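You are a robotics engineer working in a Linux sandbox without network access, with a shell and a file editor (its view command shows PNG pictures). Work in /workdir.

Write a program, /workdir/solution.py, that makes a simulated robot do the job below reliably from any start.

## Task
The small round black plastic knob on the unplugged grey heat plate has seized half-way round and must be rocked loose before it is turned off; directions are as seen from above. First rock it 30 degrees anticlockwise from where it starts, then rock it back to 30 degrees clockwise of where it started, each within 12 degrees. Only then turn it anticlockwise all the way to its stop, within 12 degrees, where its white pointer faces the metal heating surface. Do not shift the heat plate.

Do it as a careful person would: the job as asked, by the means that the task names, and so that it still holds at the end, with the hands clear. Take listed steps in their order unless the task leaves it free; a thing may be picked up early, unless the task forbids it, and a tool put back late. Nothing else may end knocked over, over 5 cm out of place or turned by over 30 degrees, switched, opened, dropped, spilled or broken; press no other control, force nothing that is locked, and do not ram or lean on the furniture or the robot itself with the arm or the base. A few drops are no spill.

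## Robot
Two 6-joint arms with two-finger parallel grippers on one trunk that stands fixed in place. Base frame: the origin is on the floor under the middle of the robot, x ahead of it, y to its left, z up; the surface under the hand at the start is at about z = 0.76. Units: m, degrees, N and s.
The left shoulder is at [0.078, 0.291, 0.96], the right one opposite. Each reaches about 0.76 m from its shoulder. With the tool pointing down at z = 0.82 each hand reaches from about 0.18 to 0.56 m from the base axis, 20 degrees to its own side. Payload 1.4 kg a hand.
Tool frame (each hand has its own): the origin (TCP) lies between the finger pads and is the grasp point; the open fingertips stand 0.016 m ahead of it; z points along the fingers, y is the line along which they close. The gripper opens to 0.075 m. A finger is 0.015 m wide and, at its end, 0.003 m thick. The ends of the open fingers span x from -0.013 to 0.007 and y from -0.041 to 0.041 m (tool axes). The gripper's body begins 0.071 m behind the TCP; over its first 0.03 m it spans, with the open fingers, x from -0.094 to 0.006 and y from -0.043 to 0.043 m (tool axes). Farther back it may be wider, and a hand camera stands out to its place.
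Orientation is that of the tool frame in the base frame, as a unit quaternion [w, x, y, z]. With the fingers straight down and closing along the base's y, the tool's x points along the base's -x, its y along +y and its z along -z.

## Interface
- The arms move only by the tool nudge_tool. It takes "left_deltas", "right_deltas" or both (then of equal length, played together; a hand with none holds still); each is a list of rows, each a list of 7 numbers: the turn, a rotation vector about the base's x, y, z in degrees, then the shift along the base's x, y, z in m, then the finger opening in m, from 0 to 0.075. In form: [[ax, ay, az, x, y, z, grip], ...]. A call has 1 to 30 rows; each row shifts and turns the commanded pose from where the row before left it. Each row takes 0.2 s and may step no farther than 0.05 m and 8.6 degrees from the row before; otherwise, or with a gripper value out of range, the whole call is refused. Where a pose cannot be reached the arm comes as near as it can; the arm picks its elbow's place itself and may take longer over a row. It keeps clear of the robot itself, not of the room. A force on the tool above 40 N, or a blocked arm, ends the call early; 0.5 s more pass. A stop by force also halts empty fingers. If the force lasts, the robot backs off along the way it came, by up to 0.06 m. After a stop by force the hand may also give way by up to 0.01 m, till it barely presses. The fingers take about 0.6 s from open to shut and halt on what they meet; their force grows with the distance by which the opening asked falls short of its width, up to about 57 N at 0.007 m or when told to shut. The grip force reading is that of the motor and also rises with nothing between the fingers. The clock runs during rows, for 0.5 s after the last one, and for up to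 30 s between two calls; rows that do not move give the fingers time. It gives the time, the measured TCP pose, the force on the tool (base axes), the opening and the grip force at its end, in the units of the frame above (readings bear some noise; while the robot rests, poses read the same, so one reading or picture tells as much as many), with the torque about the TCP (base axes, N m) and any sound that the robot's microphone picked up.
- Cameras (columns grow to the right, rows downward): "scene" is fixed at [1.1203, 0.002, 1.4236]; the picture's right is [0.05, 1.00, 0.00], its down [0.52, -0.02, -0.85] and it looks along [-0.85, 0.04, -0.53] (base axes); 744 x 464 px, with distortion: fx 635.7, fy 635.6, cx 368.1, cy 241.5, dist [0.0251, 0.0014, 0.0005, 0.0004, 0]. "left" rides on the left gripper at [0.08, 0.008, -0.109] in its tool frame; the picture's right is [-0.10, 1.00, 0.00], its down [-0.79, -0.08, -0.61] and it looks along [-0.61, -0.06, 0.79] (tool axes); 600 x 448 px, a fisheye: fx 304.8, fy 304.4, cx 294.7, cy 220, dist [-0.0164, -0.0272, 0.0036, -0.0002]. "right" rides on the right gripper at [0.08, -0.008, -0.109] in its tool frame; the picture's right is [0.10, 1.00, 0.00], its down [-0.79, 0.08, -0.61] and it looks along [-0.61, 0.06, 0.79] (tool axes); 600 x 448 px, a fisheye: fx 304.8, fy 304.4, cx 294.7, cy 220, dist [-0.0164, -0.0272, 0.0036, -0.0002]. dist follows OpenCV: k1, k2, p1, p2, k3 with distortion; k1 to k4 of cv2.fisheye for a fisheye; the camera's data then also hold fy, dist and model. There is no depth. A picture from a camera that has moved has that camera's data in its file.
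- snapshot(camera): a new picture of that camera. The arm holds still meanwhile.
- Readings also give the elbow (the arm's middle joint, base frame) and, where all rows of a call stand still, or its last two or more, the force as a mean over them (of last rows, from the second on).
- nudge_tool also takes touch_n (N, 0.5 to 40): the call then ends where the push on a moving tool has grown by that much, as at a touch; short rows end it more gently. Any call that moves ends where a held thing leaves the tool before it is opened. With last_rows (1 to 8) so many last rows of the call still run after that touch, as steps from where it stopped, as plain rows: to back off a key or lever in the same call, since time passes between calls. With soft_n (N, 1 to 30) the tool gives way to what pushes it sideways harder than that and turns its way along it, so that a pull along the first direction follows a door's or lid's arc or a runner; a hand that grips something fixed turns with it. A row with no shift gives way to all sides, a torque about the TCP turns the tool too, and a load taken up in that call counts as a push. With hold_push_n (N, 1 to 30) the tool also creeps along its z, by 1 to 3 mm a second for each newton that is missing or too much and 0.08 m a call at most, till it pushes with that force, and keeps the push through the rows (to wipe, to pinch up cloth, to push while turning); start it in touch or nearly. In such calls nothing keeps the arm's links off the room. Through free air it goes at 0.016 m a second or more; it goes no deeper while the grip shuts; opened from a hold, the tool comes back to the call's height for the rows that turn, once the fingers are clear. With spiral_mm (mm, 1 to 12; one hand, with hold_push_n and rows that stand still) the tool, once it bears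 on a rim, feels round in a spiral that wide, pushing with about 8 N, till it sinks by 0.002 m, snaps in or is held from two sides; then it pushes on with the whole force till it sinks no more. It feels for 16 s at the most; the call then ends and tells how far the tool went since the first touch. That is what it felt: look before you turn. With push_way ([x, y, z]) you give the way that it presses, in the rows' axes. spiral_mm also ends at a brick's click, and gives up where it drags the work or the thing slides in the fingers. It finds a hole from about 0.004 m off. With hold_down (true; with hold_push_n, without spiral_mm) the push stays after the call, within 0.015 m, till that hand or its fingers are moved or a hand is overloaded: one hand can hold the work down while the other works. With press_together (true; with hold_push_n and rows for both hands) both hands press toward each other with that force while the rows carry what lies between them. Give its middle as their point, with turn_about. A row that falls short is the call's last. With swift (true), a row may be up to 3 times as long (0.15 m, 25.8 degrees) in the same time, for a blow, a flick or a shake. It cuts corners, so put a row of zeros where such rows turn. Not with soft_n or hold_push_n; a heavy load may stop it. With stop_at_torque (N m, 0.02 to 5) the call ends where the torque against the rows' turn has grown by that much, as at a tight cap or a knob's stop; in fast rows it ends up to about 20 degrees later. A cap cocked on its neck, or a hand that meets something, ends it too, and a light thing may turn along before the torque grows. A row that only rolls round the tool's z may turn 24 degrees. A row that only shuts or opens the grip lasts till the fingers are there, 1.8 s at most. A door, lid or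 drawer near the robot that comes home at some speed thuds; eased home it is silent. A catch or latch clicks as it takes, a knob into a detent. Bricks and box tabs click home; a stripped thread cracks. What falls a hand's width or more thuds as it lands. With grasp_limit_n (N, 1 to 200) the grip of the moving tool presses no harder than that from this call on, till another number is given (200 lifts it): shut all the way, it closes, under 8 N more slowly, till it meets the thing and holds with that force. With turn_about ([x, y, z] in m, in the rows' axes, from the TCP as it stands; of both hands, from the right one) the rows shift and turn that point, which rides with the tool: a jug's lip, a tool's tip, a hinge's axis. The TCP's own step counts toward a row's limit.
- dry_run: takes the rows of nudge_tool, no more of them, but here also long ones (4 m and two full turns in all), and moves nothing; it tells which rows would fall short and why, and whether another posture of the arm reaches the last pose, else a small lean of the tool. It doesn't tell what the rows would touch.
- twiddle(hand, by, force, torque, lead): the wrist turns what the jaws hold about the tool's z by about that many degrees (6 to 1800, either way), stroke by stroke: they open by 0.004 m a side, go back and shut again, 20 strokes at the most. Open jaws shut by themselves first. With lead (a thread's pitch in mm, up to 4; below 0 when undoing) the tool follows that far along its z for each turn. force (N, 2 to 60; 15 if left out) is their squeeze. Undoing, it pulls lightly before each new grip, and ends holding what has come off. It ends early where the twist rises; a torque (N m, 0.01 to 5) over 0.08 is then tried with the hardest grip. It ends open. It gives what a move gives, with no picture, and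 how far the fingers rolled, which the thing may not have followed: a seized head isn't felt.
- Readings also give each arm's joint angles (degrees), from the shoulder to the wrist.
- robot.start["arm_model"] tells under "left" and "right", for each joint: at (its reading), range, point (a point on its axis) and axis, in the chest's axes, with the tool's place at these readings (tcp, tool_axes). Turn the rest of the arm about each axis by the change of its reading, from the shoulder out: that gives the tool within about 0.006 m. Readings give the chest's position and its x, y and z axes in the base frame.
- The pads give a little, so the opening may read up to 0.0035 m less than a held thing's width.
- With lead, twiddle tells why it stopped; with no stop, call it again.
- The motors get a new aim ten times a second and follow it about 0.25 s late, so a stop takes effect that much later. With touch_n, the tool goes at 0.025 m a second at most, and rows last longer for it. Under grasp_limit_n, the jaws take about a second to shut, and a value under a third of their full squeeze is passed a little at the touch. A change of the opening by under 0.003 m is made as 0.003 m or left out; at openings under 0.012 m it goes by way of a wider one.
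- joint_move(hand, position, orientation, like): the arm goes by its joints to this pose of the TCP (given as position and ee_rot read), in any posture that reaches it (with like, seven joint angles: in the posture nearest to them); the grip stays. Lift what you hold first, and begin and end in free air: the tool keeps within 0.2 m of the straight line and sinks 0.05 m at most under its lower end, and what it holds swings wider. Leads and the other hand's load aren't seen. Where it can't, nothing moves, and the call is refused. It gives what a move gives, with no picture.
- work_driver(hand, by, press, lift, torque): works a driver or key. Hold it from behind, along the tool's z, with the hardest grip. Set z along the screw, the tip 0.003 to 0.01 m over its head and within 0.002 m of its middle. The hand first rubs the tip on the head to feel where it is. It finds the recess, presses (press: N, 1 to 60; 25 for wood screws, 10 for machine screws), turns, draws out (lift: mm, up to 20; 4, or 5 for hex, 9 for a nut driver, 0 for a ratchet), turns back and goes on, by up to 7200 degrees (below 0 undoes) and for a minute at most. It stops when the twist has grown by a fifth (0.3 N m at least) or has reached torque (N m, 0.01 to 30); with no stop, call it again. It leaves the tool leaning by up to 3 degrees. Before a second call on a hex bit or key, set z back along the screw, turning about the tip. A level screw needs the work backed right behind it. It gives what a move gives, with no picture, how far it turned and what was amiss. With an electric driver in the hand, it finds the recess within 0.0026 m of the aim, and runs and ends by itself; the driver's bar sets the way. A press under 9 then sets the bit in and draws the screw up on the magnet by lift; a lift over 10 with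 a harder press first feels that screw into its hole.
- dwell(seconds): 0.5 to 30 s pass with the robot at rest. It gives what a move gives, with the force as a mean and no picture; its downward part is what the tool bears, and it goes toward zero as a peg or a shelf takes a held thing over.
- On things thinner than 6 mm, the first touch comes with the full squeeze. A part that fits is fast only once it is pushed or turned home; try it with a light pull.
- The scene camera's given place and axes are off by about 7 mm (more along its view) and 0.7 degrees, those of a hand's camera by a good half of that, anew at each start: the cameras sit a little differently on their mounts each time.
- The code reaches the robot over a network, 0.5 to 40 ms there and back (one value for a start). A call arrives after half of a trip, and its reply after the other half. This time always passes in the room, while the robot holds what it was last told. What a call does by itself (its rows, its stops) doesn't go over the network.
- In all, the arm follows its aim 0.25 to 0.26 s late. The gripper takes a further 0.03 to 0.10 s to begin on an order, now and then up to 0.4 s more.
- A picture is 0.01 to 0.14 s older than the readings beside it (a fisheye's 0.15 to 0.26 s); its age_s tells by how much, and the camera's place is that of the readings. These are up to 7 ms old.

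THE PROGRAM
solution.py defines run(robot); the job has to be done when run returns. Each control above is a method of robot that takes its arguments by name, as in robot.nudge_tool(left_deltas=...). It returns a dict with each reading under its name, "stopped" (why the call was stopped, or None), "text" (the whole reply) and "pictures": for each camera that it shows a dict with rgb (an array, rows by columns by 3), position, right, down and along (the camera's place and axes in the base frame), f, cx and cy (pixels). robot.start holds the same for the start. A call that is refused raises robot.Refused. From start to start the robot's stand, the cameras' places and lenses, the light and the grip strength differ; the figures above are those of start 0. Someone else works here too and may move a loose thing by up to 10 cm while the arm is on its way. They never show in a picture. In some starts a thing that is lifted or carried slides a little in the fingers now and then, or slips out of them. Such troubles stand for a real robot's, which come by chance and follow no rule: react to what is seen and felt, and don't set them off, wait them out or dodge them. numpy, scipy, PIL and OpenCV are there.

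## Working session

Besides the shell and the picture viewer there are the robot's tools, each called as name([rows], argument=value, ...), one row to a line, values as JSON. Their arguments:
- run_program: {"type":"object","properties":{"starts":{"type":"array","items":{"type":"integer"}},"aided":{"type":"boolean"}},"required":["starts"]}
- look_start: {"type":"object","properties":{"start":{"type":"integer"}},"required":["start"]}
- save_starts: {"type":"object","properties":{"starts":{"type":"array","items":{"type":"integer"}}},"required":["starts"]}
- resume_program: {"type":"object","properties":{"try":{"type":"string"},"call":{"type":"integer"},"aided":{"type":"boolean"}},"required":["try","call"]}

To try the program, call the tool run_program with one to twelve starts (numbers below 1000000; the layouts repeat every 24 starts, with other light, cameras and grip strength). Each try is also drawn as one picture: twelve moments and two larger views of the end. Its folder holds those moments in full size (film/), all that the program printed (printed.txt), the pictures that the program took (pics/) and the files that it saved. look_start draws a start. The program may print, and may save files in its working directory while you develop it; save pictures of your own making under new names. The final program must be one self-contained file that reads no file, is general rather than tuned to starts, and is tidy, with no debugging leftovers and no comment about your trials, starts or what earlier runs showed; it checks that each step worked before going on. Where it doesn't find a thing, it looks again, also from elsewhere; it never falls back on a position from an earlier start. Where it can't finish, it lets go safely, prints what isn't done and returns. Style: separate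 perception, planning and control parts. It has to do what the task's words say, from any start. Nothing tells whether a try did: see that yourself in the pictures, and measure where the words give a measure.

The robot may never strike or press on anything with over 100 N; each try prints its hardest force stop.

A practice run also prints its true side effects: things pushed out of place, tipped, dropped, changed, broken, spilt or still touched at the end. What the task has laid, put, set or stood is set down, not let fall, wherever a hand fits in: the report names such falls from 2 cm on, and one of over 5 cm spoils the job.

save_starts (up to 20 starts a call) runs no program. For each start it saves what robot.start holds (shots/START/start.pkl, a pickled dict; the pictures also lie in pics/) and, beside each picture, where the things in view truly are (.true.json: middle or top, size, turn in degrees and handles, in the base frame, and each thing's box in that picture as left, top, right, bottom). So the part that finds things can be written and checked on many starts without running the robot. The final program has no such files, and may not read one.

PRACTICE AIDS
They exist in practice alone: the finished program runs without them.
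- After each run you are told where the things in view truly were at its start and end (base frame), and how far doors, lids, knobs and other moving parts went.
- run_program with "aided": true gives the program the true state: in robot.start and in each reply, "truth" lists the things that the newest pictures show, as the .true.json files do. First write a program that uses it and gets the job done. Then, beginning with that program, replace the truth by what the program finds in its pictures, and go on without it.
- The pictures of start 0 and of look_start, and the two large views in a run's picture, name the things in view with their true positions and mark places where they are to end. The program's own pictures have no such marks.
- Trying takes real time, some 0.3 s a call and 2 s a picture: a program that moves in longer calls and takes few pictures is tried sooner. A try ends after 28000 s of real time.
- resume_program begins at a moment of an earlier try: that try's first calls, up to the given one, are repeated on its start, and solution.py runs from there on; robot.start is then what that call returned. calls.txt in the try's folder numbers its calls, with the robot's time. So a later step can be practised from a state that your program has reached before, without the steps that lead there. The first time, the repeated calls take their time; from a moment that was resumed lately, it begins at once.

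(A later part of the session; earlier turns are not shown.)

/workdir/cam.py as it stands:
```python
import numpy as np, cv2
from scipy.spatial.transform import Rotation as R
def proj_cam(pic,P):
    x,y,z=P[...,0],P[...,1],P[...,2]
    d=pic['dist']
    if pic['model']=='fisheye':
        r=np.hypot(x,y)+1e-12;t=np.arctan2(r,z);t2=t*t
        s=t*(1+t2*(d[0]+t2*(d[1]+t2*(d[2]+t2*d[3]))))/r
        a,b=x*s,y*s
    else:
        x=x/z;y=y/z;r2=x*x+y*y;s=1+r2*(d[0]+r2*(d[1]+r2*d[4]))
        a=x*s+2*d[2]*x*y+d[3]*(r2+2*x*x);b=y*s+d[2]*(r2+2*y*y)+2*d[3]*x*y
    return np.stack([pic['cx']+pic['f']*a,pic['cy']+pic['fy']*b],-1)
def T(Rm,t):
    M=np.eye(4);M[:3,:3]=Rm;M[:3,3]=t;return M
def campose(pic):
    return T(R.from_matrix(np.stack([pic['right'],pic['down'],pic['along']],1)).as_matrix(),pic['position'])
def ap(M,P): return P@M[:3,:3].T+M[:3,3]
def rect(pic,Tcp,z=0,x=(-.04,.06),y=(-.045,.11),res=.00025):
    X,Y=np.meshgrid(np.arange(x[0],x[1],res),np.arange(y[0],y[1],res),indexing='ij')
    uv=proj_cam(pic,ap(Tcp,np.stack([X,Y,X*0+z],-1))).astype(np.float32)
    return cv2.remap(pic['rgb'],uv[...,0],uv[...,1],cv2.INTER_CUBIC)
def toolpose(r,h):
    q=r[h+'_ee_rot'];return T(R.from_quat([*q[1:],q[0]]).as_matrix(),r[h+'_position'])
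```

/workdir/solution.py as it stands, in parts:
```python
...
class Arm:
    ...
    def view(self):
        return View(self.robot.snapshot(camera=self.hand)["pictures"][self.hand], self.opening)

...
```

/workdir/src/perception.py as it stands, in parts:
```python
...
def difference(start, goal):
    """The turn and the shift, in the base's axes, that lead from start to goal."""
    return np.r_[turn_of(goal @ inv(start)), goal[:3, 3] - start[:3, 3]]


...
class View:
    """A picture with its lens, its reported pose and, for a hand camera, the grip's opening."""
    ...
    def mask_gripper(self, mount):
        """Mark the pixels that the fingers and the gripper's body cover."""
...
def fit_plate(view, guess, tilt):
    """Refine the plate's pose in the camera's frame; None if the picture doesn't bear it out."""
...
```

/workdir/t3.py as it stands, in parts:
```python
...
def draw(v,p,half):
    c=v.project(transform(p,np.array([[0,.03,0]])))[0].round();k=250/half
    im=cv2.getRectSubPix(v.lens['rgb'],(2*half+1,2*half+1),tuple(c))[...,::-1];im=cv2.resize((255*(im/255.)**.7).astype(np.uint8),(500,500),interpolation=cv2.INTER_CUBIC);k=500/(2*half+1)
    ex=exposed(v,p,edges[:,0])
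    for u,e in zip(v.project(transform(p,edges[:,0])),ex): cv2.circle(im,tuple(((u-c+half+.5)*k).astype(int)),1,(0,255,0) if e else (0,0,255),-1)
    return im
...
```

```bash
cd /workdir; cat src/rest.py; cat src/dev.py
```

```text
# ------------------------------------------------------------------ planning

BENCH_HEIGHT = 0.76
WORKSPACE = pose(shift=(0.42, -0.03, BENCH_HEIGHT + PANEL_OVER_BENCH))
GRIP_POINT = np.array([-0.002, 0.0, 0.009])     # the spot between the pads for the knob's middle
HOVER = 0.035                                   # heights over the gripping pose
OVERVIEW = 0.075
ROCK = 30.0
OFF = 0.0
# (lean, swing to either side), best first; more lean and less swing reach farther.
GRIPS = ((13.5, 68), (19.0, 68), (19.0, 40), (26.0, 35), (30.0, 20))
# One attempt each: how far the swing is set off to one side, for other views of the knob.
SKEWS = (0, 0, 12, -12, 0, 20, -20, 0, 12, -12, 0, 0)


@dataclass
class Plan:
    """How the knob is held; heading is the middle of the hand's swing, in the plate frame."""
    hand: str
    heading: float
    lean: float
    sweep: float

    def tool(self, swing, height=0.0):
        """The tool's pose in the plate frame."""
        return (pose((0, 0, self.heading + swing), (0, 0, KNOB_MIDDLE + height))
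                @ pose((0, 180 - self.lean, 0)) @ pose(shift=-GRIP_POINT))

    def first_swing(self, turns):
        """Where to take hold, so that as much as can be of these turns fits into the sweep."""
        low, high = min(0, *turns), max(0, *turns)
        if high - low < 2 * self.sweep - 10:
            return -(low + high) / 2
        return -np.sign(turns[0]) * self.sweep


def candidate_plans(plate, shoulders, skew):
    """Ways to hold the knob, best first, with the hand leaning toward its shoulder."""
    reaches = {hand: plate[:2, 3] - shoulder[:2] for hand, shoulder in shoulders.items()}
    for lean, sweep in GRIPS:
        for hand in sorted(reaches, key=lambda name: norm(reaches[name])):
            azimuth = np.degrees(np.arctan2(reaches[hand][1], reaches[hand][0]))
            yield Plan(hand, wrap(azimuth + skew - yaw_of(plate)), lean, sweep)


def rest_pose(hand):
    return pose((0, 180, 0), (0.25, 0.22 if hand == "left" else -0.22, BENCH_HEIGHT + 0.23))


def survey_poses(hand):
    """Poses from which the hand's camera overlooks the bench."""
    side = 1 if hand == "left" else -1
    return [pose((0, 0, side * yaw), (x, side * y, BENCH_HEIGHT + 0.21)) @ pose((0, 160, 0))
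            for x, y, yaw in ((0.39, 0.04, -35), (0.45, 0.2, -10))]


class PlateTrack:
    """The plate's pose in terms of the arm's readings, which changes as the hand swings."""

    def __init__(self, swings, plates):
        self.origin = plates[0]
        steps = [difference(self.origin, plate) for plate in plates]
        self.terms = np.polyfit(swings, steps, 2)

    def at(self, swing):
        return displaced(self.origin, np.array([swing ** 2, swing, 1]) @ self.terms)

    def correct(self, swing, plate):
        """Shift the whole track so that it passes through this sighting."""
        self.terms[-1] += difference(self.at(swing), plate)


# ------------------------------------------------------------------- control

OPEN = 0.075
STRADDLE = 0.042
GRIP_FORCE = 25.0
FIRM_GRIP_FORCE = 45.0
TURN_STEP = 15.0
ANGLE_TOLERANCE = 2.5
OFF_TOLERANCE = 5.0


class Setback(Exception):
    """A step didn't work; the hand has to let go and begin anew."""


class Arm:
    """One arm with its gripper and camera; aim is the pose that it was last told to take."""

    def __init__(self, robot, hand):
        self.robot, self.hand = robot, hand
        self.reading = robot.start
        self.aim = self.tool
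        self.grip = OPEN
        self.mount = None
        self.calibrated = False
        self.finger_views = []

    @property
    def tool(self):
        w, x, y, z = self.reading[f"{self.hand}_ee_rot"]
        return pose(Rotation.from_quat([x, y, z, w]).as_rotvec(degrees=True),
                    self.reading[f"{self.hand}_position"])

    @property
    def opening(self):
        return self.reading[f"{self.hand}_grip_width"]

    @property
    def twist_lag(self):
        """How far the hand trails its aim in an anticlockwise turn."""
        return difference(self.tool, self.aim)[2]

    @property
    def shoulder(self):
        start = self.robot.start
        point = np.array(start["arm_model"][self.hand]["point"][0])
        return start["chest position"] + point @ np.array(start["chest axes"])

    def rows(self, waypoints):
        steps = map(difference, [self.aim] + waypoints, waypoints)
        return {f"{self.hand}_deltas": [[*map(float, step), self.grip] for step in steps]}

    def can_reach(self, waypoints):
        return "every row is in reach" in self.robot.dry_run(**self.rows(waypoints))["text"]

    def follow(self, waypoints, **options):
        """Pass through the waypoints, one a row, and come to rest."""
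        self.reading = self.robot.nudge_tool(**self.rows(waypoints + waypoints[-1:] * 2), **options)
        self.aim = waypoints[-1]
        if self.reading["stopped"] or "out of reach" in self.reading["text"]:
            self.aim = self.tool
            raise Setback(f"the {self.hand} arm stopped short: "
                          f"{self.reading['stopped'] or 'out of reach'}")

    def move(self, goal, stride=0.015):
        step = difference(self.aim, goal)
        count = int(np.clip(np.ceil(max(norm(step[:3]) / 5, norm(step[3:]) / stride)), 1, 28))
        self.follow([displaced(self.aim, step * (i + 1) / count) for i in range(count)])

    def settle(self, goal, tolerance):
        """Move the aim until the soft joints have brought the tool to the goal."""
        for _ in range(10):
            error = difference(self.tool, goal)
            if norm(error[3:]) < tolerance and norm(error[:3]) < 1.0:
                return
            self.move(displaced(self.aim, 0.6 * error), stride=0.004)

    def rest(self):
        self.move(rest_pose(self.hand))

    def set_grip(self, opening, **options):
        self.grip = opening
        self.follow([self.aim] * 3, **options)

    def view(self):
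        return View(self.robot.snapshot(camera=self.hand)["pictures"][self.hand], self.opening)

    def calibrate(self, view):
        """Improve the camera's mount with one more picture of the empty fingers."""
        self.finger_views = self.finger_views[-7:] + [view]
        nominal = inv(self.tool) @ view.pose
        mount = find_mount(self.finger_views, nominal)
        self.calibrated = mount is not None
        self.mount = mount if self.calibrated else nominal


class KnobJob:
    """The job's state and steps."""

    def __init__(self, robot):
        self.robot = robot
        self.arms = {hand: Arm(robot, hand) for hand in ("left", "right")}
        self.arm = self.plan = self.track = None
        self.pointer = None     # the pointer's angle as last known
        self.rocks = None       # the pointer angles still to be rocked to, in order
        self.is_off = False
        self.swing = 0.0        # the hand's angle from the middle of its sweep
        self.hold = None        # the gripping tool's pose in the plate frame, at no swing
        self.grip_force = GRIP_FORCE

    def views_of_bench(self):
        """Pictures of the bench from ever more places."""
        def scene():
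            return View(self.robot.snapshot(camera="scene")["pictures"]["scene"])

        yield scene()
        for arm in self.arms.values():
            for place in survey_poses(arm.hand):
                if arm.can_reach([place]):
                    arm.move(place)
                    view = arm.view()
                    arm.calibrate(view)
                    view.mask_gripper(arm.mount)
                    yield view
                    yield scene()
            arm.rest()

    def find_plate(self):
        """The plate's rough pose in the base frame."""
        for view in self.views_of_bench():
            for rise in (0.0, 0.03, -0.03):
                frame = inv(view.pose) @ WORKSPACE @ pose(shift=(0, 0, rise))
                placing = search_plate(view, frame, 0.4, range(0, 360, 6), tilt=2.0)
                if placing is not None:
                    plate = view.pose @ placing
                    return pose((0, 0, yaw_of(plate)), plate[:3, 3])
        raise Setback("the heat plate wasn't found")

    def sight(self, view, expected):
        """The plate's pose in terms of the arm's readings and the pointer's angle, or None each."""
        view.mask_gripper(self.arm.mount)
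        camera = self.arm.tool @ self.arm.mount
        guess = inv(camera) @ expected
        placing = search_plate(view, guess, 0.05, range(-12, 13, 3), tilt=4.0)
        if placing is None:
            placing = fit_plate(view, guess, tilt=2.0)
        if placing is None:
            return None, None
        return camera @ placing, read_pointer(view, placing)

    def look(self):
        """Sight the plate anew, and make sure that it has stayed in its place."""
        expected = self.track.at(self.swing)
        plate, pointer = self.sight(self.arm.view(), expected)
        if plate is not None and norm(difference(expected, plate)[3:]) > 0.006:
            raise Setback("the heat plate isn't where it was")
        return plate, pointer

    def relocate(self):
        """Bring the track up to date, and return the plate's pose."""
        plate, _ = self.look()
        if plate is None:
            raise Setback("the heat plate is lost from view")
        self.track.correct(self.swing, plate)
        return plate

    def choose_plan(self, plate, skew):
        """Take the best plan whose whole sweep is in reach with some margin."""
        shoulders = {hand: arm.shoulder for hand, arm in self.arms.items()}
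        for plan in candidate_plans(plate, shoulders, skew):
            sweep = plan.sweep
            stops = ((0, OVERVIEW), (sweep, HOVER), (0, HOVER), (-sweep, HOVER), (-sweep, 0))
            margin = pose(shift=transform(pose((0, 0, plan.heading)), np.array([0.012, 0, 0.005])))
            if self.arms[plan.hand].can_reach([plate @ margin @ plan.tool(*s) for s in stops]):
                self.plan, self.arm = plan, self.arms[plan.hand]
                return
        raise Setback("the knob is out of reach")

    def rehearse(self, plate):
        """Swing the open hand over the knob, to learn its axis and where its pointer stands."""
        arm, plan = self.arm, self.plan
        stops = [(share * plan.sweep, HOVER) for share in (0.95, 0.5, 0, -0.5, -0.95)]
        plates, pointers = {}, []
        for swing, height in [(0, OVERVIEW)] + stops:
            arm.move(plate @ plan.tool(swing, height))
            view = arm.view()
            arm.calibrate(view)
            seen, pointer = self.sight(view, plate)
            if seen is not None:
                plate = plates[swing] = seen
            elif height == OVERVIEW:
                raise Setback("the heat plate isn't under the hand")
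            if pointer is not None:
                pointers.append(pointer)
        if not arm.calibrated or len(plates) < 4 or len(pointers) < 3:
            raise Setback("the knob and the fingers don't show well enough")
        self.track = PlateTrack(list(plates), list(plates.values()))
        if any(norm(difference(self.track.at(s), p)[3:]) > 0.004 for s, p in plates.items()):
            raise Setback("the views of the heat plate don't agree")
        self.pointer = float(np.median(pointers))

    def grasp(self):
        """Lower the fingers round the knob, centre them by sight and shut them."""
        arm, plan = self.arm, self.plan
        self.swing = plan.first_swing([goal - self.pointer for goal in self.rocks + [OFF]])
        arm.grip = STRADDLE
        arm.move(self.track.at(self.swing) @ plan.tool(self.swing, HOVER))
        for height in (0.022, 0.008):
            arm.settle(self.relocate() @ plan.tool(self.swing, height), 0.002)
        goal = self.relocate() @ plan.tool(self.swing)
        for allowed in (0.0015, 0.002, 0.0025):
            arm.settle(goal, 0.001)
            goal = self.relocate() @ plan.tool(self.swing)
            if norm(difference(arm.tool, goal)[3:]) < allowed:
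                break
        else:
            raise Setback("the fingers couldn't be centred on the knob")
        arm.set_grip(0.0, grasp_limit_n=self.grip_force)
        self.check_hold()
        arm.move(arm.tool)      # takes the joints' spring load off the plate
        self.hold = pose((0, 0, -self.swing)) @ inv(self.relocate()) @ arm.tool

    def check_hold(self):
        if abs(self.arm.opening - 2 * KNOB_RADIUS) > 0.005:
            raise Setback("the fingers don't hold the knob")

    def swing_by(self, angle):
        """Carry the hand round the knob's axis."""
        swings = np.linspace(self.swing, self.swing + angle, int(abs(angle) / 2.5) + 2)[1:]
        self.swing = swings[-1]
        self.arm.follow([self.track.at(s) @ pose((0, 0, s)) @ self.hold for s in swings])
        self.check_hold()

    def turn_to(self, goal):
        """Turn the knob step by step, checking by its pointer that it follows the hand."""
        unseen = 0
        for _ in range(20):
            if abs(goal - self.pointer) < ANGLE_TOLERANCE:
                return
            step = np.clip(goal - self.pointer, -TURN_STEP, TURN_STEP)
            step = np.clip(self.swing + step, -self.plan.sweep, self.plan.sweep) - self.swing
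            if abs(step) < 1:
                raise Setback("the hand is at the end of its sweep")
            self.swing_by(step)
            _, pointer = self.look()
            unseen = unseen + 1 if pointer is None else 0
            if unseen > 2:
                raise Setback("the pointer is lost from view")
            if pointer is not None and abs(pointer - self.pointer - step) > 7:
                break
            self.pointer = self.pointer + step if pointer is None else pointer
        self.grip_force = FIRM_GRIP_FORCE
        raise Setback("the knob doesn't follow the hand")

    def ease_to_stop(self):
        """Turn on by a few degrees at most, until the stop holds the wrist back."""
        free_lag = self.arm.twist_lag
        for _ in range(7):
            self.swing_by(1.0)
            if self.arm.twist_lag > free_lag + 0.8:
                return

    def let_go(self):
        """Open the fingers and draw them back from the knob."""
        arm = self.arm
        if arm is None or arm.grip == OPEN:
            return
        if arm.grip < STRADDLE:
            arm.move(arm.tool)
        arm.set_grip(STRADDLE)
        if arm.opening < STRADDLE - 0.008:
            raise Setback("the fingers didn't open")
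        arm.move(arm.aim @ pose(shift=(0, 0, -0.05)), stride=0.005)
        arm.set_grip(OPEN)

    def withdraw(self):
        """Let go and bring both hands to rest; tells whether they got there."""
        for _ in range(3):
            try:
                self.let_go()
                for arm in self.arms.values():
                    arm.rest()
                return True
            except (Setback, self.robot.Refused) as reason:
                print(f"While withdrawing: {reason}.")
        return False

    def attempt(self, skew):
        """Find the knob, take hold of it and do as much as is left of the job."""
        plate = self.find_plate()
        self.choose_plan(plate, skew)
        for arm in self.arms.values():
            if arm is not self.arm:
                arm.rest()
        self.rehearse(plate)
        if self.rocks is None:
            print(f"The pointer starts at {self.pointer:.1f} degrees from OFF.")
            self.rocks = [self.pointer + ROCK, self.pointer - ROCK]
        if self.rocks or abs(self.pointer - OFF) > ANGLE_TOLERANCE:
            self.grasp()
            while self.rocks:
                self.turn_to(self.rocks[0])
                self.rocks.pop(0)
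                print(f"Rocked to {self.pointer:.1f} degrees.")
            self.turn_to(OFF)
            self.ease_to_stop()
            self.let_go()
            _, pointer = self.look()
            if pointer is None or abs(pointer - OFF) > OFF_TOLERANCE:
                raise Setback("the released knob isn't seen to be at OFF")
            self.pointer = pointer
        self.is_off = True

    def outcome(self):
        if self.is_off:
            return f"Done: the knob is at its stop, {self.pointer:.1f} degrees from OFF by sight."
        steps = ["rocking the knob anticlockwise", "rocking it clockwise", "turning it off"]
        done = 0 if self.rocks is None else 2 - len(self.rocks)
        return f"Not done: {', '.join(steps[done:])}."


def run(robot):
    job = KnobJob(robot)
    clear = job.withdraw()
    for skew in SKEWS:
        if job.is_off or not clear:
            break
        try:
            job.attempt(skew)
        except (Setback, robot.Refused) as reason:
            print(f"Letting go, because {reason}.")
        finally:
            clear = job.withdraw()
    print(job.outcome())
    if not clear:
        print("Not done: bringing the hands to rest.")


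# ---- dev harness
import pickle as _p
_run=run
_F=open('dev.txt','w')
def _w(*a): print(*a,file=_F,flush=True)
np.set_printoptions(linewidth=200,suppress=True)
_S=np.repeat([1,1000],3)
_LOG=[]
class _Rob:
    def __init__(s,r): s.r=r;s.start=r.start;s.Refused=r.Refused;s.truth=None;s.n=0
    def __getattr__(s,n):
        def f(**k):
            o=getattr(s.r,n)(**k);s.n+=1
            t={x['name']:x for x in o.get('truth',[])}
            if 'heat plate dial' in t: s.truth=(t['heat plate dial']['now'],t['heat plate dial']['pivot'],t.get('heat plate',{}).get('yaw'))
            _LOG.append((n,k,{a:b for a,b in o.items() if a!='truth'},s.truth));return o
        return f
_look=KnobJob.look
def _l(s):
    ex=s.track.at(s.swing);p,ptr=_look(s);a=s.arm;r=a.reading;h=a.hand
    if p is None: _w(s.robot.n,'NOPLATE');return p,ptr
    G=pose(shift=GRIP_POINT);Z=pose((0,0,-s.plan.heading-s.swing))
    _w(s.robot.n,'sw %.0f ptr %.1f'%(s.swing,np.nan if ptr is None else ptr),s.robot.truth or '','trk',(difference(ex,p)*_S).round(1),'rel',(difference(Z@s.plan.tool(s.swing)@G,Z@inv(p)@a.tool@G)*_S).round(1),'lag',(difference(a.aim,a.tool)*_S).round(1)[2:],'F',np.round(r.get(h+'_mean force',0)),'Tz',r[h+'_torque'][2],'w',a.opening)
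    return p,ptr
KnobJob.look=_l
_re=KnobJob.rehearse
def _r(s,p):
    _w(s.plan);_re(s,p);_w('ptr',s.pointer,'drift',(difference(s.track.at(-60),s.track.at(60))*_S).round(1))
KnobJob.rehearse=_r
def run(robot):
    try: _run(_Rob(robot))
    finally: _p.dump(_LOG,open('log.pkl','wb'))
```

```bash
cd /workdir; ls runs; ls runs/006_start5; cat runs/006_start5/printed.txt; cat runs/006_start5/dev.txt | cut -c1-220 | head -50; cat t3.py mont.py
```

```text
003_start0
004_start1
004_start2
004_start3
005_start0
006_start1
006_start2
006_start24
006_start33
006_start5
006_start8
calls.txt
dev.txt
film
film.png
log.pkl
pics
printed.txt
solution.py
The pointer starts at -90.6 degrees from OFF.
Letting go, because the heat plate isn't where it was.
Letting go, because the heat plate isn't where it was.
Rocked to -60.3 degrees.
Rocked to -119.3 degrees.
Done: the knob is at its stop, 0.3 degrees from OFF by sight.
Plan(hand='right', heading=np.float64(78.70813330477552), lean=13.5, sweep=68)
ptr -90.57714072517032 drift [-1.4  0.7  0.2 -6.  -2.2 -0.3]
19 sw -30 ptr -89.5 (90.0, [0.476, -0.026, 0.802], -135.0) trk [-0.1 -0.3  0.2  0.2  0.5 -0. ] rel [-0.6  0.6 -0.4 -0.4 -2.9 29.1] lag [-0.2 -0.3 -2.1 -6. ] F [ 3.  2. -1.] Tz -0.03 w 0.042
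26 sw -30 ptr -89.7 (90.0, [0.476, -0.026, 0.802], -135.0) trk [ 0.1  0.1  0.2 -1.4  1.4 -0.1] rel [ 0.1 -0.3 -0.1  2.1 -0.7 23.9] lag [ 0.  -0.1 -2.2 -3.8] F [-1. -1. -1.] Tz 0.02 w 0.042
Plan(hand='right', heading=np.float64(78.71274524092911), lean=13.5, sweep=68)
ptr -90.64352454020768 drift [-1.3  0.7  0.3 -6.3 -1.4 -0.3]
54 sw -30 ptr -89.7 (90.0, [0.476, -0.026, 0.802], -135.0) trk [ 0.  -0.3  0.1 -0.1  1.   0.3] rel [-0.8  1.2 -0.3 -0.1 -4.6 27.6] lag [-0.2 -0.2 -3.2 -7.2] F [ 3.  2. -1.] Tz -0.04 w 0.042
58 sw -30 ptr -88.7 (90.0, [0.476, -0.026, 0.802], -135.0) trk [ 0.   0.   0.2 -1.3  1.5 -0.1] rel [ 0.1 -0.1 -0.2  2.4 -2.5 22.4] lag [-0.2  1.  -5.3 -6.3] F [ 6.  4. -0.] Tz -0.02 w 0.042
64 sw -30 ptr -88.6 (90.0, [0.476, -0.026, 0.802], -135.0) trk [ 0.   0.1  0.  -0.5 -0.5 -0.8] rel [ 0.2 -0.1  0.2 -0.2  0.9  9.8] lag [ 0.2  2.9 -1.9  4.7] F [-4. -3.  0.] Tz 0.03 w 0.042
Plan(hand='right', heading=np.float64(88.6043104467804), lean=13.5, sweep=68)
ptr -90.16802859462982 drift [-1.5  0.3  0.3 -5.2 -3.5 -0.4]
97 sw -30 ptr -90.8 (90.0, [0.477, -0.025, 0.802], -133.0) trk [ 0.5 -0.1  0.2  0.   0.8  0.2] rel [-1.4  1.2 -0.8 -2.7 -3.9 26.7] lag [-0.5 -1.6 -3.5 -8.2] F [-1.  0. -1.] Tz -0.05 w 0.042
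99 sw -30 ptr -90.6 (90.0, [0.477, -0.025, 0.802], -133.0) trk [-0.1  0.1 -0.   0.1 -0.   0. ] rel [-0.2  0.4 -0.   0.1 -0.7 23.6] lag [-0.3 -0.4 -2.4 -8.4] F [7. 5. 0.] Tz -0.05 w 0.042
108 sw -30 ptr -90.7 (90.0, [0.477, -0.025, 0.802], -133.0) trk [-0.2  0.  -0.  -1.   0.  -0.5] rel [ 0.2 -0.2  0.1  1.9  0.4 10.1] lag [-0.   0.9 -0.5  4.1] F [-3. -2.  1.] Tz -0.03 w 0.042
111 sw -30 ptr -91.0 (90.0, [0.477, -0.025, 0.802], -133.0) trk [ 0.1  0.   0.  -0.4  0.1  0.1] rel [ 0.1 -0.1  0.1  0.8 -0.  -0.1] lag [ 0.1  1.6 -0.3  2.9] F [2. 1. 1.] Tz -0.02 w 0.042
114 sw -30 ptr -90.3 (90.1, [0.477, -0.025, 0.802], -133.0) trk [-0.2 -0.1  0.1  0.4 -0.7  0.2] rel [ 0.3  0.2 -0.1  0.1 -0.   0. ] lag [-0.   0.3 -0.8  0.3] F [4. 3. 1.] Tz -0.02 w 0.0232
116 sw -15 ptr -75.4 (75.4, [0.477, -0.025, 0.802], -133.0) trk [ 0.   0.3 -0.1  0.4 -0.4 -0.6] rel [ 0.3  0.1 -0.3  0.1  0.   0.1] lag [-0.3  0.5 -0.4 -0.5] F [-3. -1. -0.] Tz -0.11 w 0.0232
118 sw -0 ptr -60.3 (60.9, [0.477, -0.025, 0.802], -133.0) trk [-0.1  0.1 -0.   0.   0.5 -0.3] rel [ 0.5  0.  -0.7  0.  -0.   0.2] lag [-0.6  0.1  0.5 -0.2] F [4. 3. 1.] Tz -0.06 w 0.0232
120 sw -15 ptr -74.2 (74.5, [0.477, -0.025, 0.802], -133.0) trk [-0.1  0.1 -0.2  0.3 -0.1 -0.3] rel [ 0.4  0.1  0.7  0.1 -0.   0.1] lag [ 0.6  0.4 -0.2 -0.2] F [3. 2. 1.] Tz 0.06 w 0.0232
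122 sw -30 ptr -88.8 (89.6, [0.477, -0.025, 0.802], -133.0) trk [ 0.  -0.2 -0.1  0.2  0.1 -0.3] rel [ 0.4  0.3  0.5  0.  -0.1  0.2] lag [ 0.5  0.1 -0.  -0.1] F [3. 2. 1.] Tz 0.08 w 0.0232
124 sw -45 ptr -104.0 (104.7, [0.477, -0.025, 0.802], -133.0) trk [-0.2 -0.3 -0.1  0.4 -0.4 -0.2] rel [ 0.5  0.7  0.5  0.  -0.1  0.2] lag [ 0.5  0.3 -0.5 -0. ] F [-2. -2. -0.] Tz 0.08 w 0.0232
126 sw -60 ptr -119.3 (119.8, [0.477, -0.025, 0.802], -133.0) trk [-0.5 -0.5 -0.2  0.5 -0.8 -0.2] rel [ 0.6  0.9  0.4  0.2 -0.1  0. ] lag [ 0.4  0.4 -0.8 -0.2] F [-0. -0.  1.] Tz -0.03 w 0.0232
128 sw -45 ptr -104.9 (106.1, [0.477, -0.025, 0.802], -133.0) trk [-0.3 -0.4 -0.1  0.3  0.1 -0.1] rel [ 0.6  1.  -0.8  0.  -0.1  0.3] lag [-0.7  0.2  0.1  0.2] F [2. 1. 0.] Tz -0.02 w 0.0232
130 sw -30 ptr -90.0 (91.0, [0.477, -0.025, 0.802], -133.0) trk [-0.1 -0.2 -0.   0.6 -0.2 -0.4] rel [ 0.6  0.8 -0.8 -0.  -0.1  0.3] lag [-0.6  0.5 -0.2 -0.1] F [4. 3. 1.] Tz -0.07 w 0.0232
132 sw -15 ptr -75.3 (76.1, [0.477, -0.025, 0.802], -133.0) trk [-0.2  0.1 -0.   0.   0.  -0.4] rel [ 0.7  0.3 -0.7  0.1 -0.   0.2] lag [-0.6  0.1  0.  -0.2] F [-2. -1. -0.] Tz -0.05 w 0.0232
134 sw -0 ptr -60.2 (61.0, [0.477, -0.025, 0.802], -133.0) trk [-0.3  0.1 -0.   0.1  0.3 -0.2] rel [ 0.8 -0.1 -0.7  0.2 -0.1  0.1] lag [-0.6  0.2  0.3 -0.1] F [4. 2. 1.] Tz -0.05 w 0.0232
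136 sw 15 ptr -45.6 (46.0, [0.477, -0.025, 0.802], -133.0) trk [-0.2  0.1  0.   0.3  0.6 -0.6] rel [ 0.7 -0.3 -0.6 -0.  -0.   0.4] lag [-0.4  0.2  0.5 -0.3] F [5. 4. 1.] Tz -0.08 w 0.0232
138 sw 30 ptr -29.5 (31.2, [0.477, -0.025, 0.802], -133.0) trk [ 0.1  0.3 -0.1  0.2  0.8 -0.6] rel [ 0.2 -0.3 -0.7 -0.2  0.   0.6] lag [-0.6  0.1  0.5 -0.1] F [4. 3. 1.] Tz -0.05 w 0.0232
140 sw 45 ptr -14.7 (16.1, [0.477, -0.025, 0.802], -133.0) trk [-0.   0.5 -0.1  0.3  0.  -0.3] rel [-0.2 -0.4 -0.6  0.1 -0.1  0.2] lag [-0.5  0.4 -0.1 -0.2] F [-7. -4. -1.] Tz -0.04 w 0.0232
142 sw 60 ptr -1.9 (1.2, [0.477, -0.025, 0.802], -133.0) trk [-0.2  0.4 -0.1  0.9 -0.2  0.5] rel [-0.4 -0.3 -0.4  0.3 -0.  -0.2] lag [-0.3  0.9 -0.1  0.2] F [-8. -4. -1.] Tz -0.03 w 0.0232
150 sw 63 ptr 0.3 (0.0, [0.477, -0.025, 0.802], -133.0) trk [-0.3 -0.1 -0.3  2.4 -0.9  0.4] rel [  0.7  -0.1  -1.2 -11.2   4.   40.3] lag [ 0.1 -2.1 -1.  -8.2] F [-2. -0. -2.] Tz -0.06 w 0.075
import sys;sys.path.insert(0,'src')
from perception import *
import perception as P
import pickle,json
from cam import toolpose
np.set_printoptions(linewidth=200,suppress=True)
edges = np.concatenate([rectangle_outline(PANEL, 16, 30), rectangle_outline(DISPLAY, 8, 16)])
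def draw(v,p,half):
    c=v.project(transform(p,np.array([[0,.03,0]])))[0].round();k=250/half
    im=cv2.getRectSubPix(v.lens['rgb'],(2*half+1,2*half+1),tuple(c))[...,::-1];im=cv2.resize((255*(im/255.)**.7).astype(np.uint8),(500,500),interpolation=cv2.INTER_CUBIC);k=500/(2*half+1)
    ex=exposed(v,p,edges[:,0])
    for u,e in zip(v.project(transform(p,edges[:,0])),ex): cv2.circle(im,tuple(((u-c+half+.5)*k).astype(int)),1,(0,255,0) if e else (0,0,255),-1)
    return im
if __name__=='__main__':
  ims=[]
  for s in (24,33):
    d=pickle.load(open(f'shots/{s}/start.pkl','rb'));v=View(d['pictures']['scene'])
    c=panel_candidates(v,inv(v.pose)@pose(shift=(.4,-.03,.802)),.4,range(0,360,6))
    print([((v.pose@x)[:2,3].round(2).tolist(),round(yaw_of(v.pose@x))) for x in c])
    ims.append(draw(v,inv(v.pose)@pose((0,0,-45),(.405,.045,.802)),90))
  L=pickle.load(open(f'runs/004_start2/log.pkl','rb'));h='right'
  E=[e for e in L if e['cam']==h and e['tag'] in('high','turn')];vs=[View(e['pic'],e['read'][h+'_grip_width']) for e in E]
  M,sh=find_mount(vs,inv(toolpose(E[0]['read'],h))@vs[0].pose);e,v=E[2],vs[2]
  v.mask_gripper(M);cam=toolpose(e['read'],h)@M
  p=search_plate(v,inv(cam)@pose((0,0,-45),e['K']),.04,range(-12,13,3),4.);ims.append(draw(v,p,110))
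  cv2.imwrite('v/a.png',np.hstack(ims))
import sys,pickle,cv2,numpy as np
L=pickle.load(open(sys.argv[1]+'/log.pkl','rb'))
P=[(i+1,list(o['pictures'].values())[0]['rgb']) for i,(n,k,o,t) in enumerate(L) if n=='snapshot' and k['camera']!='scene']
idx=eval(sys.argv[2]);ims=[]
for i in idx:
    im=P[i][1][60:300,140:460,::-1];im=cv2.resize((255*(im/255.)**.7).astype(np.uint8),None,fx=1.4,fy=1.4,interpolation=cv2.INTER_CUBIC);cv2.putText(im,str(P[i][0]),(5,25),0,.8,(0,255,0),2);ims.append(im)
while len(ims)%3: ims.append(ims[0]*0)
cv2.imwrite('v/a.png',np.vstack([np.hstack(ims[i:i+3]) for i in range(0,len(ims),3)]))
```

```bash
cd /workdir; cat > lg.py <<'E'
import pickle,sys,numpy as np
np.set_printoptions(linewidth=200,suppress=True,precision=3)
L=pickle.load(open(sys.argv[1]+'/log.pkl','rb'))
a,b=int(sys.argv[2]),int(sys.argv[3])
h=sys.argv[4] if len(sys.argv)>4 else 'right'
for i,(n,k,o,t) in enumerate(L):
    if a<=i+1<=b:
        rows=[v for kk,v in k.items() if 'deltas' in kk]
        print(i+1,n,k.get('camera',''),[kk[0] for kk in k if 'deltas' in kk],len(rows[0]) if rows else '',o.get(h+'_position'),o.get(h+'_grip_width'),o.get(h+'_contact_force'),t,o.get('stopped') or '')
E
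python3 lg.py runs/006_start5 55 100
```

```text
55 nudge_tool  ['r'] 4 [0.4716, -0.0237, 0.8491] 0.042 [5.2, 3.7, 0.1] (90.0, [0.476, -0.026, 0.802], -135.0) 
56 nudge_tool  ['r'] 3 [0.4714, -0.0234, 0.8489] 0.042 [-0.1, -0.7, -1.1] (90.0, [0.476, -0.026, 0.802], -135.0) 
57 nudge_tool  ['r'] 3 [0.4725, -0.0222, 0.847] 0.042 [6.2, 3.4, 0.1] (90.0, [0.476, -0.026, 0.802], -135.0) 
58 snapshot right []  None None None (90.0, [0.476, -0.026, 0.802], -135.0) 
59 nudge_tool  ['r'] 5 [0.4732, -0.0192, 0.8431] 0.042 [4.5, 1.8, 0.6] (90.0, [0.476, -0.026, 0.802], -135.0) 
60 nudge_tool  ['r'] 4 [0.4718, -0.0185, 0.8389] 0.042 [-0.9, 0.1, 0.7] (90.0, [0.476, -0.026, 0.802], -135.0) 
61 nudge_tool  ['r'] 3 [0.4711, -0.018, 0.8387] 0.042 [-2.4, -1.6, 0.2] (90.0, [0.476, -0.026, 0.802], -135.0) 
62 nudge_tool  ['r'] 3 [0.4712, -0.018, 0.8358] 0.042 [0.8, -0.1, 1.3] (90.0, [0.476, -0.026, 0.802], -135.0) 
63 nudge_tool  ['r'] 3 [0.4697, -0.0189, 0.8337] 0.042 [-4.2, -2.6, 0.6] (90.0, [0.476, -0.026, 0.802], -135.0) 
64 snapshot right []  None None None (90.0, [0.476, -0.026, 0.802], -135.0) 
65 nudge_tool  ['r'] 4 [0.4699, -0.0189, 0.8294] 0.042 [-2.0, -2.0, 1.0] (90.0, [0.476, -0.026, 0.802], -135.0) 
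66 nudge_tool  ['r'] 3 [0.4701, -0.019, 0.8263] 0.042 [0.0, -0.3, 2.0] (90.0, [0.476, -0.026, 0.802], -135.0) 
67 nudge_tool  ['r'] 3 [0.4704, -0.0188, 0.8256] 0.042 [0.7, -0.4, 1.9] (90.0, [0.476, -0.026, 0.802], -135.0) 
68 nudge_tool  ['r'] 3 [0.4699, -0.0196, 0.822] 0.042 [-3.4, -2.7, 0.7] (90.0, [0.476, -0.026, 0.802], -135.0) 
69 nudge_tool  ['r'] 3 [0.4698, -0.0195, 0.8221] 0.042 [-2.6, -1.2, 1.0] (90.0, [0.476, -0.026, 0.802], -135.0) 
70 nudge_tool  ['r'] 3 [0.4698, -0.0197, 0.8219] 0.042 [0.9, 0.7, 1.0] (90.0, [0.476, -0.026, 0.802], -135.0) 
71 nudge_tool  ['r'] 3 [0.4696, -0.0195, 0.8219] 0.042 [-2.3, -1.8, 0.1] (90.0, [0.476, -0.026, 0.802], -135.0) 
72 nudge_tool  ['r'] 3 [0.4701, -0.0199, 0.8221] 0.042 [2.9, 2.2, 0.6] (90.0, [0.477, -0.025, 0.802], -133.0) 
73 nudge_tool  ['r'] 3 [0.4699, -0.0197, 0.8221] 0.042 [-0.3, 0.4, -1.2] (90.0, [0.477, -0.025, 0.802], -133.0) 
74 nudge_tool  ['r'] 3 [0.4696, -0.0199, 0.8222] 0.042 [-0.5, -0.3, -0.7] (90.0, [0.477, -0.025, 0.802], -133.0) 
75 snapshot right []  None None None (90.0, [0.477, -0.025, 0.802], -133.0) 
76 nudge_tool  ['r'] 5 [0.4696, -0.0199, 0.8222] 0.042 [-0.7, -0.4, -0.7] (90.0, [0.477, -0.025, 0.802], -133.0) 
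77 nudge_tool  ['r'] 12 [0.4565, -0.025, 0.8611] 0.042 [2.1, 0.1, -1.5] (90.0, [0.477, -0.025, 0.802], -133.0) 
78 nudge_tool  ['r'] 5 [0.457, -0.0247, 0.8651] 0.075 [-1.4, -2.8, -1.3] (90.0, [0.477, -0.025, 0.802], -133.0) 
79 nudge_tool  ['l'] 3 [0.457, -0.0246, 0.8652] 0.075 [-1.6, -0.8, -1.2] (90.0, [0.477, -0.025, 0.802], -133.0) 
80 nudge_tool  ['r'] 23 [0.2533, -0.2199, 0.9883] 0.075 [2.3, 2.3, 0.3] (90.0, [0.477, -0.025, 0.802], -133.0) 
81 snapshot scene []  None None None (90.0, [0.477, -0.025, 0.802], -133.0) 
82 dry_run  ['r'] 5 None None None (90.0, [0.477, -0.025, 0.802], -133.0) 
83 nudge_tool  ['l'] 3 [0.2533, -0.2199, 0.9883] 0.075 [2.3, 1.5, 1.3] (90.0, [0.477, -0.025, 0.802], -133.0) 
84 nudge_tool  ['r'] 23 [0.4646, -0.0302, 0.8937] 0.075 [-9.8, -6.6, -1.3] (90.0, [0.477, -0.025, 0.802], -133.0) 
85 snapshot right []  None None None (90.0, [0.477, -0.025, 0.802], -133.0) 
86 nudge_tool  ['r'] 15 [0.4751, -0.0238, 0.862] 0.075 [-5.5, -4.5, 0.1] (90.0, [0.477, -0.025, 0.802], -133.0) 
87 snapshot right []  None None None (90.0, [0.477, -0.025, 0.802], -133.0) 
88 nudge_tool  ['r'] 9 [0.469, -0.0284, 0.8508] 0.075 [4.6, 3.2, -0.8] (90.0, [0.477, -0.025, 0.802], -133.0) 
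89 snapshot right []  None None None (90.0, [0.477, -0.025, 0.802], -133.0) 
90 nudge_tool  ['r'] 9 [0.4682, -0.0271, 0.8515] 0.075 [5.6, 4.1, -0.1] (90.0, [0.477, -0.025, 0.802], -133.0) 
91 snapshot right []  None None None (90.0, [0.477, -0.025, 0.802], -133.0) 
92 nudge_tool  ['r'] 9 [0.47, -0.0213, 0.8606] 0.075 [-5.2, -2.7, -1.3] (90.0, [0.477, -0.025, 0.802], -133.0) 
93 snapshot right []  None None None (90.0, [0.477, -0.025, 0.802], -133.0) 
94 nudge_tool  ['r'] 9 [0.4733, -0.0184, 0.8617] 0.075 [-1.0, 0.2, 0.7] (90.0, [0.477, -0.025, 0.802], -133.0) 
95 snapshot right []  None None None (90.0, [0.477, -0.025, 0.802], -133.0) 
96 nudge_tool  ['r'] 9 [0.4702, -0.026, 0.8512] 0.042 [0.2, 0.4, -1.1] (90.0, [0.477, -0.025, 0.802], -133.0) 
97 snapshot right []  None None None (90.0, [0.477, -0.025, 0.802], -133.0) 
98 nudge_tool  ['r'] 3 [0.4724, -0.0224, 0.8483] 0.042 [5.7, 4.5, -0.6] (90.0, [0.477, -0.025, 0.802], -133.0) 
99 snapshot right []  None None None (90.0, [0.477, -0.025, 0.802], -133.0) 
100 nudge_tool  ['r'] 5 [0.4727, -0.0217, 0.8413] 0.042 [4.3, 3.9, -0.5] (90.0, [0.477, -0.025, 0.802], -133.0) 
```

```bash
cd /workdir; python3 - <<'E'
import pickle,sys,numpy as np
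np.set_printoptions(linewidth=200,suppress=True,precision=2)
L=pickle.load(open('runs/006_start5/log.pkl','rb'))
for i in list(range(25,36))+list(range(63,75))+list(range(106,113)):
    n,k,o,t=L[i]
    if n=='nudge_tool':
        r=np.array(list(k.values())[0] if 'right_deltas' not in k else k['right_deltas']);print(i+1,r[:,:6].sum(0)*np.repeat([1,1000],3),o['right_position'],o.get('right_mean force'),list(o['pictures']),o.get('sound'),t)
    else: print(i+1,n)
print(L[71][2]['text'])
E
python3 - <<'E'
import pickle
L=pickle.load(open('/workdir/runs/006_start5/log.pkl','rb'))
print([(j,i) for j,i in enumerate([i+1 for i,(n,k,o,t) in enumerate(L) if n=='snapshot' and k['camera']!='scene'])])
E
```

```text
26 snapshot
27 [-0.05  0.19  0.06 -1.07  0.72 -9.52] [0.4723, -0.0204, 0.8424] [3.88, 2.03, 0.74] [] None (90.0, [0.476, -0.026, 0.802], -135.0)
28 [-0.06  0.33  0.13 -1.07  0.48 -6.1 ] [0.4717, -0.0203, 0.8385] [1.12, 0.89, 1.05] [] None (90.0, [0.476, -0.026, 0.802], -135.0)
29 [-0.18  0.33 -0.02 -0.71  0.42 -3.76] [0.4711, -0.0198, 0.8372] [-2.77, -2.6, 1.08] [] None (90.0, [0.476, -0.026, 0.802], -135.0)
30 [ 0.03  0.05 -0.07 -0.35  0.12 -2.98] [0.4719, -0.0189, 0.8359] [2.34, 0.48, 1.41] [] None (90.0, [0.476, -0.026, 0.802], -135.0)
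31 [-0.11  0.27 -0.02 -0.83 -0.42 -2.2 ] [0.4712, -0.0196, 0.833] [-2.82, -2.16, 1.61] [] None (90.0, [0.476, -0.026, 0.802], -135.0)
32 snapshot
33 [-0. -0.  0.  0.  0.  0.] [0.4712, -0.0196, 0.8329] [-2.13, -2.19, 0.89] [] None (90.0, [0.476, -0.026, 0.802], -135.0)
34 [ -0.    -0.     0.   -12.3   -1.44  48.44] [0.4564, -0.0228, 0.8657] [3.26, 0.87, -1.39] [] None (90.0, [0.476, -0.026, 0.802], -135.0)
35 [-0. -0.  0.  0.  0.  0.] [0.4564, -0.0227, 0.8662] [-0.26, -0.74, -1.9] [] None (90.0, [0.476, -0.026, 0.802], -135.0)
36 [-0.  0.  0.  0.  0.  0.] [0.4564, -0.0227, 0.8663] [0.34, -0.7, -1.94] [] None (90.0, [0.476, -0.026, 0.802], -135.0)
64 snapshot
65 [-0.09  0.09 -0.1   0.22 -0.35 -5.9 ] [0.4699, -0.0189, 0.8294] [-2.01, -1.66, 1.51] [] None (90.0, [0.476, -0.026, 0.802], -135.0)
66 [-0.02  0.02 -0.09  0.1  -0.35 -3.32] [0.4701, -0.019, 0.8263] [-0.31, -0.08, 1.61] [] None (90.0, [0.476, -0.026, 0.802], -135.0)
67 [-0.02  0.02 -0.09 -0.02 -0.29 -1.46] [0.4704, -0.0188, 0.8256] [0.0, 0.16, 2.11] [] None (90.0, [0.476, -0.026, 0.802], -135.0)
68 [-0.09  0.09 -0.1  -0.2  -0.41 -1.04] [0.4699, -0.0196, 0.822] [-5.45, -3.67, 0.78] [] None (90.0, [0.476, -0.026, 0.802], -135.0)
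69 [ 0.03 -0.12  0.05  0.1   0.07  1.12] [0.4698, -0.0195, 0.8221] [-0.78, -0.66, 0.86] [] None (90.0, [0.476, -0.026, 0.802], -135.0)
70 [ 0.03 -0.12  0.05  0.16  0.01  1.06] [0.4698, -0.0197, 0.8219] [2.28, 1.41, 1.09] [] None (90.0, [0.476, -0.026, 0.802], -135.0)
71 [ 0.17 -0.12 -0.    0.16  0.13  1.18] [0.4696, -0.0195, 0.8219] [-3.57, -2.89, 0.08] [] None (90.0, [0.476, -0.026, 0.802], -135.0)
72 [ 0.17 -0.12 -0.    0.28  0.01  1.18] [0.4701, -0.0199, 0.8221] [2.92, 2.12, 0.46] [] None (90.0, [0.477, -0.025, 0.802], -133.0)
73 [ 0.1   0.02  0.06 -0.02  0.25  1.06] [0.4699, -0.0197, 0.8221] [-0.18, -0.4, -0.32] [] None (90.0, [0.477, -0.025, 0.802], -133.0)
74 [0.1  0.02 0.06 0.1  0.13 1.06] [0.4696, -0.0199, 0.8222] [-0.47, -0.62, -0.88] [] None (90.0, [0.477, -0.025, 0.802], -133.0)
75 snapshot
107 [-0.05  0.06 -0.02 -0.32 -0.59 -1.04] [0.473, -0.0204, 0.8343] [-2.99, -1.71, 0.68] [] None (90.0, [0.477, -0.025, 0.802], -133.0)
108 snapshot
109 [-0.16  0.08 -0.04 -0.98 -0.25 -6.06] [0.473, -0.0205, 0.8289] [2.12, 1.34, 1.58] [] None (90.0, [0.477, -0.025, 0.802], -133.0)
110 [-0.22  0.08 -0.12 -0.98 -0.19 -2.82] [0.4718, -0.0206, 0.8242] [1.88, 1.03, 0.75] [] None (90.0, [0.477, -0.025, 0.802], -133.0)
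111 snapshot
112 [ 0.  0. -0.  0.  0.  0.] [0.4712, -0.0206, 0.8242] [-1.07, -0.65, 0.93] [] None (90.1, [0.477, -0.025, 0.802], -133.0)
113 [ 0.29 -0.08 -0.01  1.03 -0.29  2.88] [0.4715, -0.0214, 0.8245] [3.96, 2.74, 0.83] [] None (90.1, [0.477, -0.025, 0.802], -133.0)
clock: 97.9
left_position: [0.2507, 0.2199, 0.9895]
left_ee_rot: [0.0, -0.001, 1.0, 0.003]
left_contact_force: [0.3, -1.6, 1.1]
left_mean force: [1.0, -0.56, 0.15]
left_torque: [0.0, -0.05, 0.0]
left_grip_width: 0.075
left_finger_force: 0.1
left_joint angles: [19.1, -5.2, 0.0, 107.4, 77.9, 90.3, 19.1]
left_elbow: [0.0559, 0.3009, 1.2232]
right_position: [0.4701, -0.0199, 0.8221]
right_ee_rot: [0.126, 0.003, 0.992, 0.015]
right_contact_force: [2.9, 2.2, 0.6]
right_mean force: [2.92, 2.12, 0.46]
right_torque: [0.01, 0.06, -0.03]
right_grip_width: 0.042
right_finger_force: 0.1
right_joint angles: [33.8, 53.1, 0.0, 62.6, 51.3, 96.6, 33.4]
right_elbow: [0.2519, -0.1711, 1.118]
right joints allow a turn about the tool's z of: [80.0, -150.0]
chest position: [0.0001, 0.0001, 0.9601]
chest axes: [[1.0, 0.0, 0.0], [0.0, 1.0, 0.0], [0.0, 0.0, 1.0]]
[(0, 7), (1, 9), (2, 11), (3, 13), (4, 15), (5, 17), (6, 19), (7, 26), (8, 32), (9, 42), (10, 44), (11, 46), (12, 48), (13, 50), (14, 52), (15, 54), (16, 58), (17, 64), (18, 75), (19, 85), (20, 87), (21, 89), (22, 91), (23, 93), (24, 95), (25, 97), (26, 99), (27, 108), (28, 111), (29, 114), (30, 116), (31, 118), (32, 120), (33, 122), (34, 124), (35, 126), (36, 128), (37, 130), (38, 132), (39, 134), (40, 136), (41, 138), (42, 140), (43, 142), (44, 150)]
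```

```bash
cd /workdir; python3 mont.py runs/006_start5 "[7,8,17,18,27,28]"
```

```text
(no output)
```

View /workdir/v/a.png

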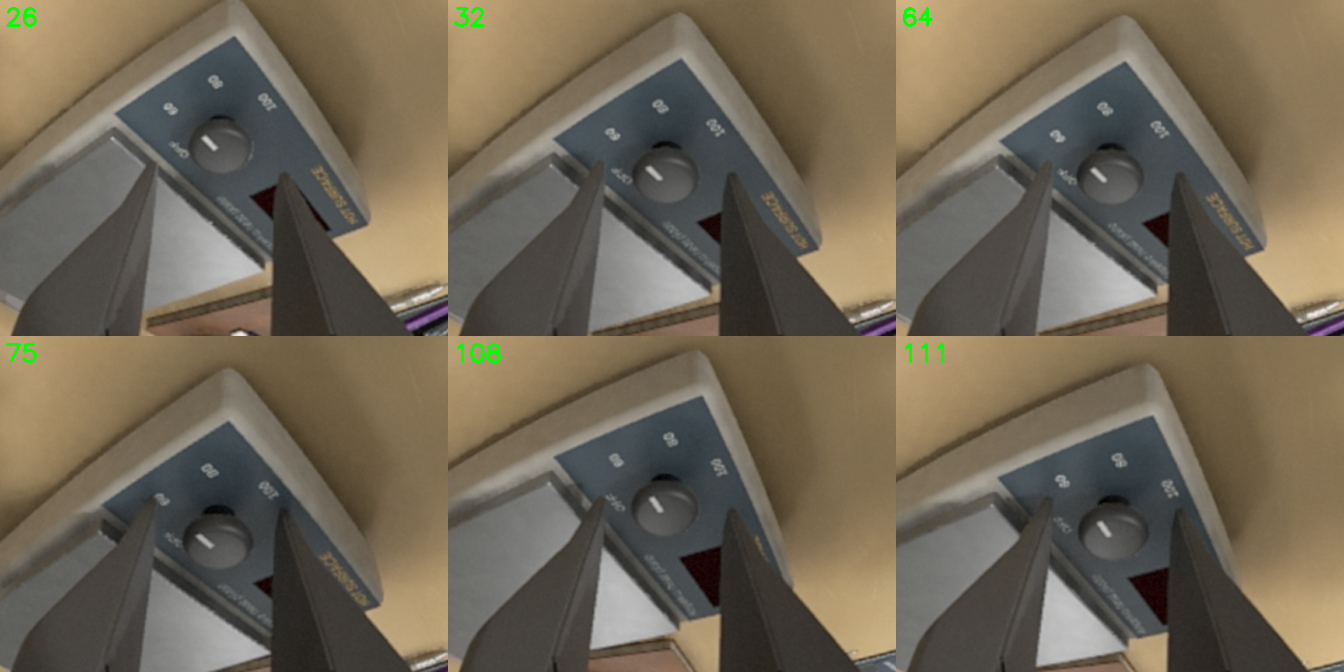

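```bash
cd /workdir; cat > replay.py <<'E'
"""Replay a logged run through its own solution.py; collect every sight() input."""
import pickle,sys,os,numpy as np
class Refused(Exception): pass
def collect(run,start):
    src=open(run+'/solution.py').read().split('# ---- dev harness')[0]
    import types;m=types.ModuleType('sol');sys.modules['sol']=m;G=m.__dict__;exec(src,G)
    L=pickle.load(open(run+'/log.pkl','rb'))
    class R:
        def __init__(s): s.i=0;s.Refused=Refused;s.start=start
        def __getattr__(s,n):
            def f(**k):
                e=L[s.i];s.i+=1;assert e[0]==n,(s.i,n,e[0]);return e[2]
            return f
    r=R();D=[];old=G['KnobJob'].sight
    def sight(s,view,expected,*a,**k):
        out=old(s,view,expected,*a,**k)
        D.append(dict(run=run,call=r.i,pic=view.lens,opening=view.opening,mount=s.arm.mount,tool=s.arm.tool,expected=expected,plate=out[0],ptr=out[1],truth=L[r.i-1][3],tracked=sys._getframe(1).f_code.co_name!='rehearse'))
        return out
    G['KnobJob'].sight=sight
    G['run'](r);return D
if __name__=='__main__':
    for run in sys.argv[1:]:
        n=run.split('start')[-1]
        p=run+'/start.pkl' if os.path.exists(run+'/start.pkl') else f'shots/{n}/start.pkl'
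        D=collect(run,pickle.load(open(p,'rb')));os.makedirs('ds',exist_ok=True)
        pickle.dump(D,open('ds/'+os.path.basename(run)+'.pkl','wb'));print(run,len(D))
E
nproc; for r in runs/005_start0 runs/006_*; do (python3 replay.py $r 2>&1 | tail -1) & done; wait
```

```text
2
runs/005_start0 28
runs/006_start1 27
runs/006_start33 26
runs/006_start24 27
runs/006_start5 45
runs/006_start2 53
runs/006_start8 57
```

```bash
cd /workdir; ls ds; cat > t4.py <<'E'
import sys;sys.path.insert(0,'src')
from perception import *
import pickle,glob
from t3 import draw
S=np.repeat([1,1000],3);ims=[]
for f in sorted(glob.glob('ds/*.pkl')):
    for d in pickle.load(open(f,'rb')):
        if not d['tracked']: continue
        cam=d['tool']@d['mount']
        if d['plate'] is None: print(d['run'],d['call'],'None');continue
        e=difference(d['expected'],d['plate'])*S
        if norm(e[3:])>3 or norm(e[:3])>1.5:
            v=View(d['pic'],d['opening']);v.mask_gripper(d['mount'])
            p2=fit_plate(v,inv(cam)@d['expected'],2.)
            print(d['run'],d['call'],e.round(1),None if p2 is None else (difference(d['expected'],cam@p2)*S).round(1),d['truth'])
            ims.append(draw(v,inv(cam)@d['plate'],110))
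while len(ims)%3: ims.append(ims[0]*0)
cv2.imwrite('v/a.png',np.vstack([np.hstack(ims[i:i+3]) for i in range(0,len(ims),3)]))
E
python3 t4.py
```

```text
005_start0.pkl
006_start1.pkl
006_start2.pkl
006_start24.pkl
006_start33.pkl
006_start5.pkl
006_start8.pklTraceback (most recent call last):
  File "/workdir/t4.py", line 11, in <module>
    e=difference(d['expected'],d['plate'])*S
      ~~~~~~~~~~^^^^^^^^^^^^^^^^^^^^^^^^^^
  File "/workdir/src/perception.py", line 43, in difference
    return np.r_[turn_of(goal @ inv(start)), goal[:3, 3] - start[:3, 3]]
                 ~~~~~~~^^^^^^^^^^^^^^^^^^^
  File "/workdir/src/perception.py", line 34, in turn_of
    return Rotation.from_matrix(matrix[:3, :3]).as_rotvec(degrees=True)
                                ~~~~~~^^^^^^^^
IndexError: too many indices for array: array is 1-dimensional, but 2 were indexed
```

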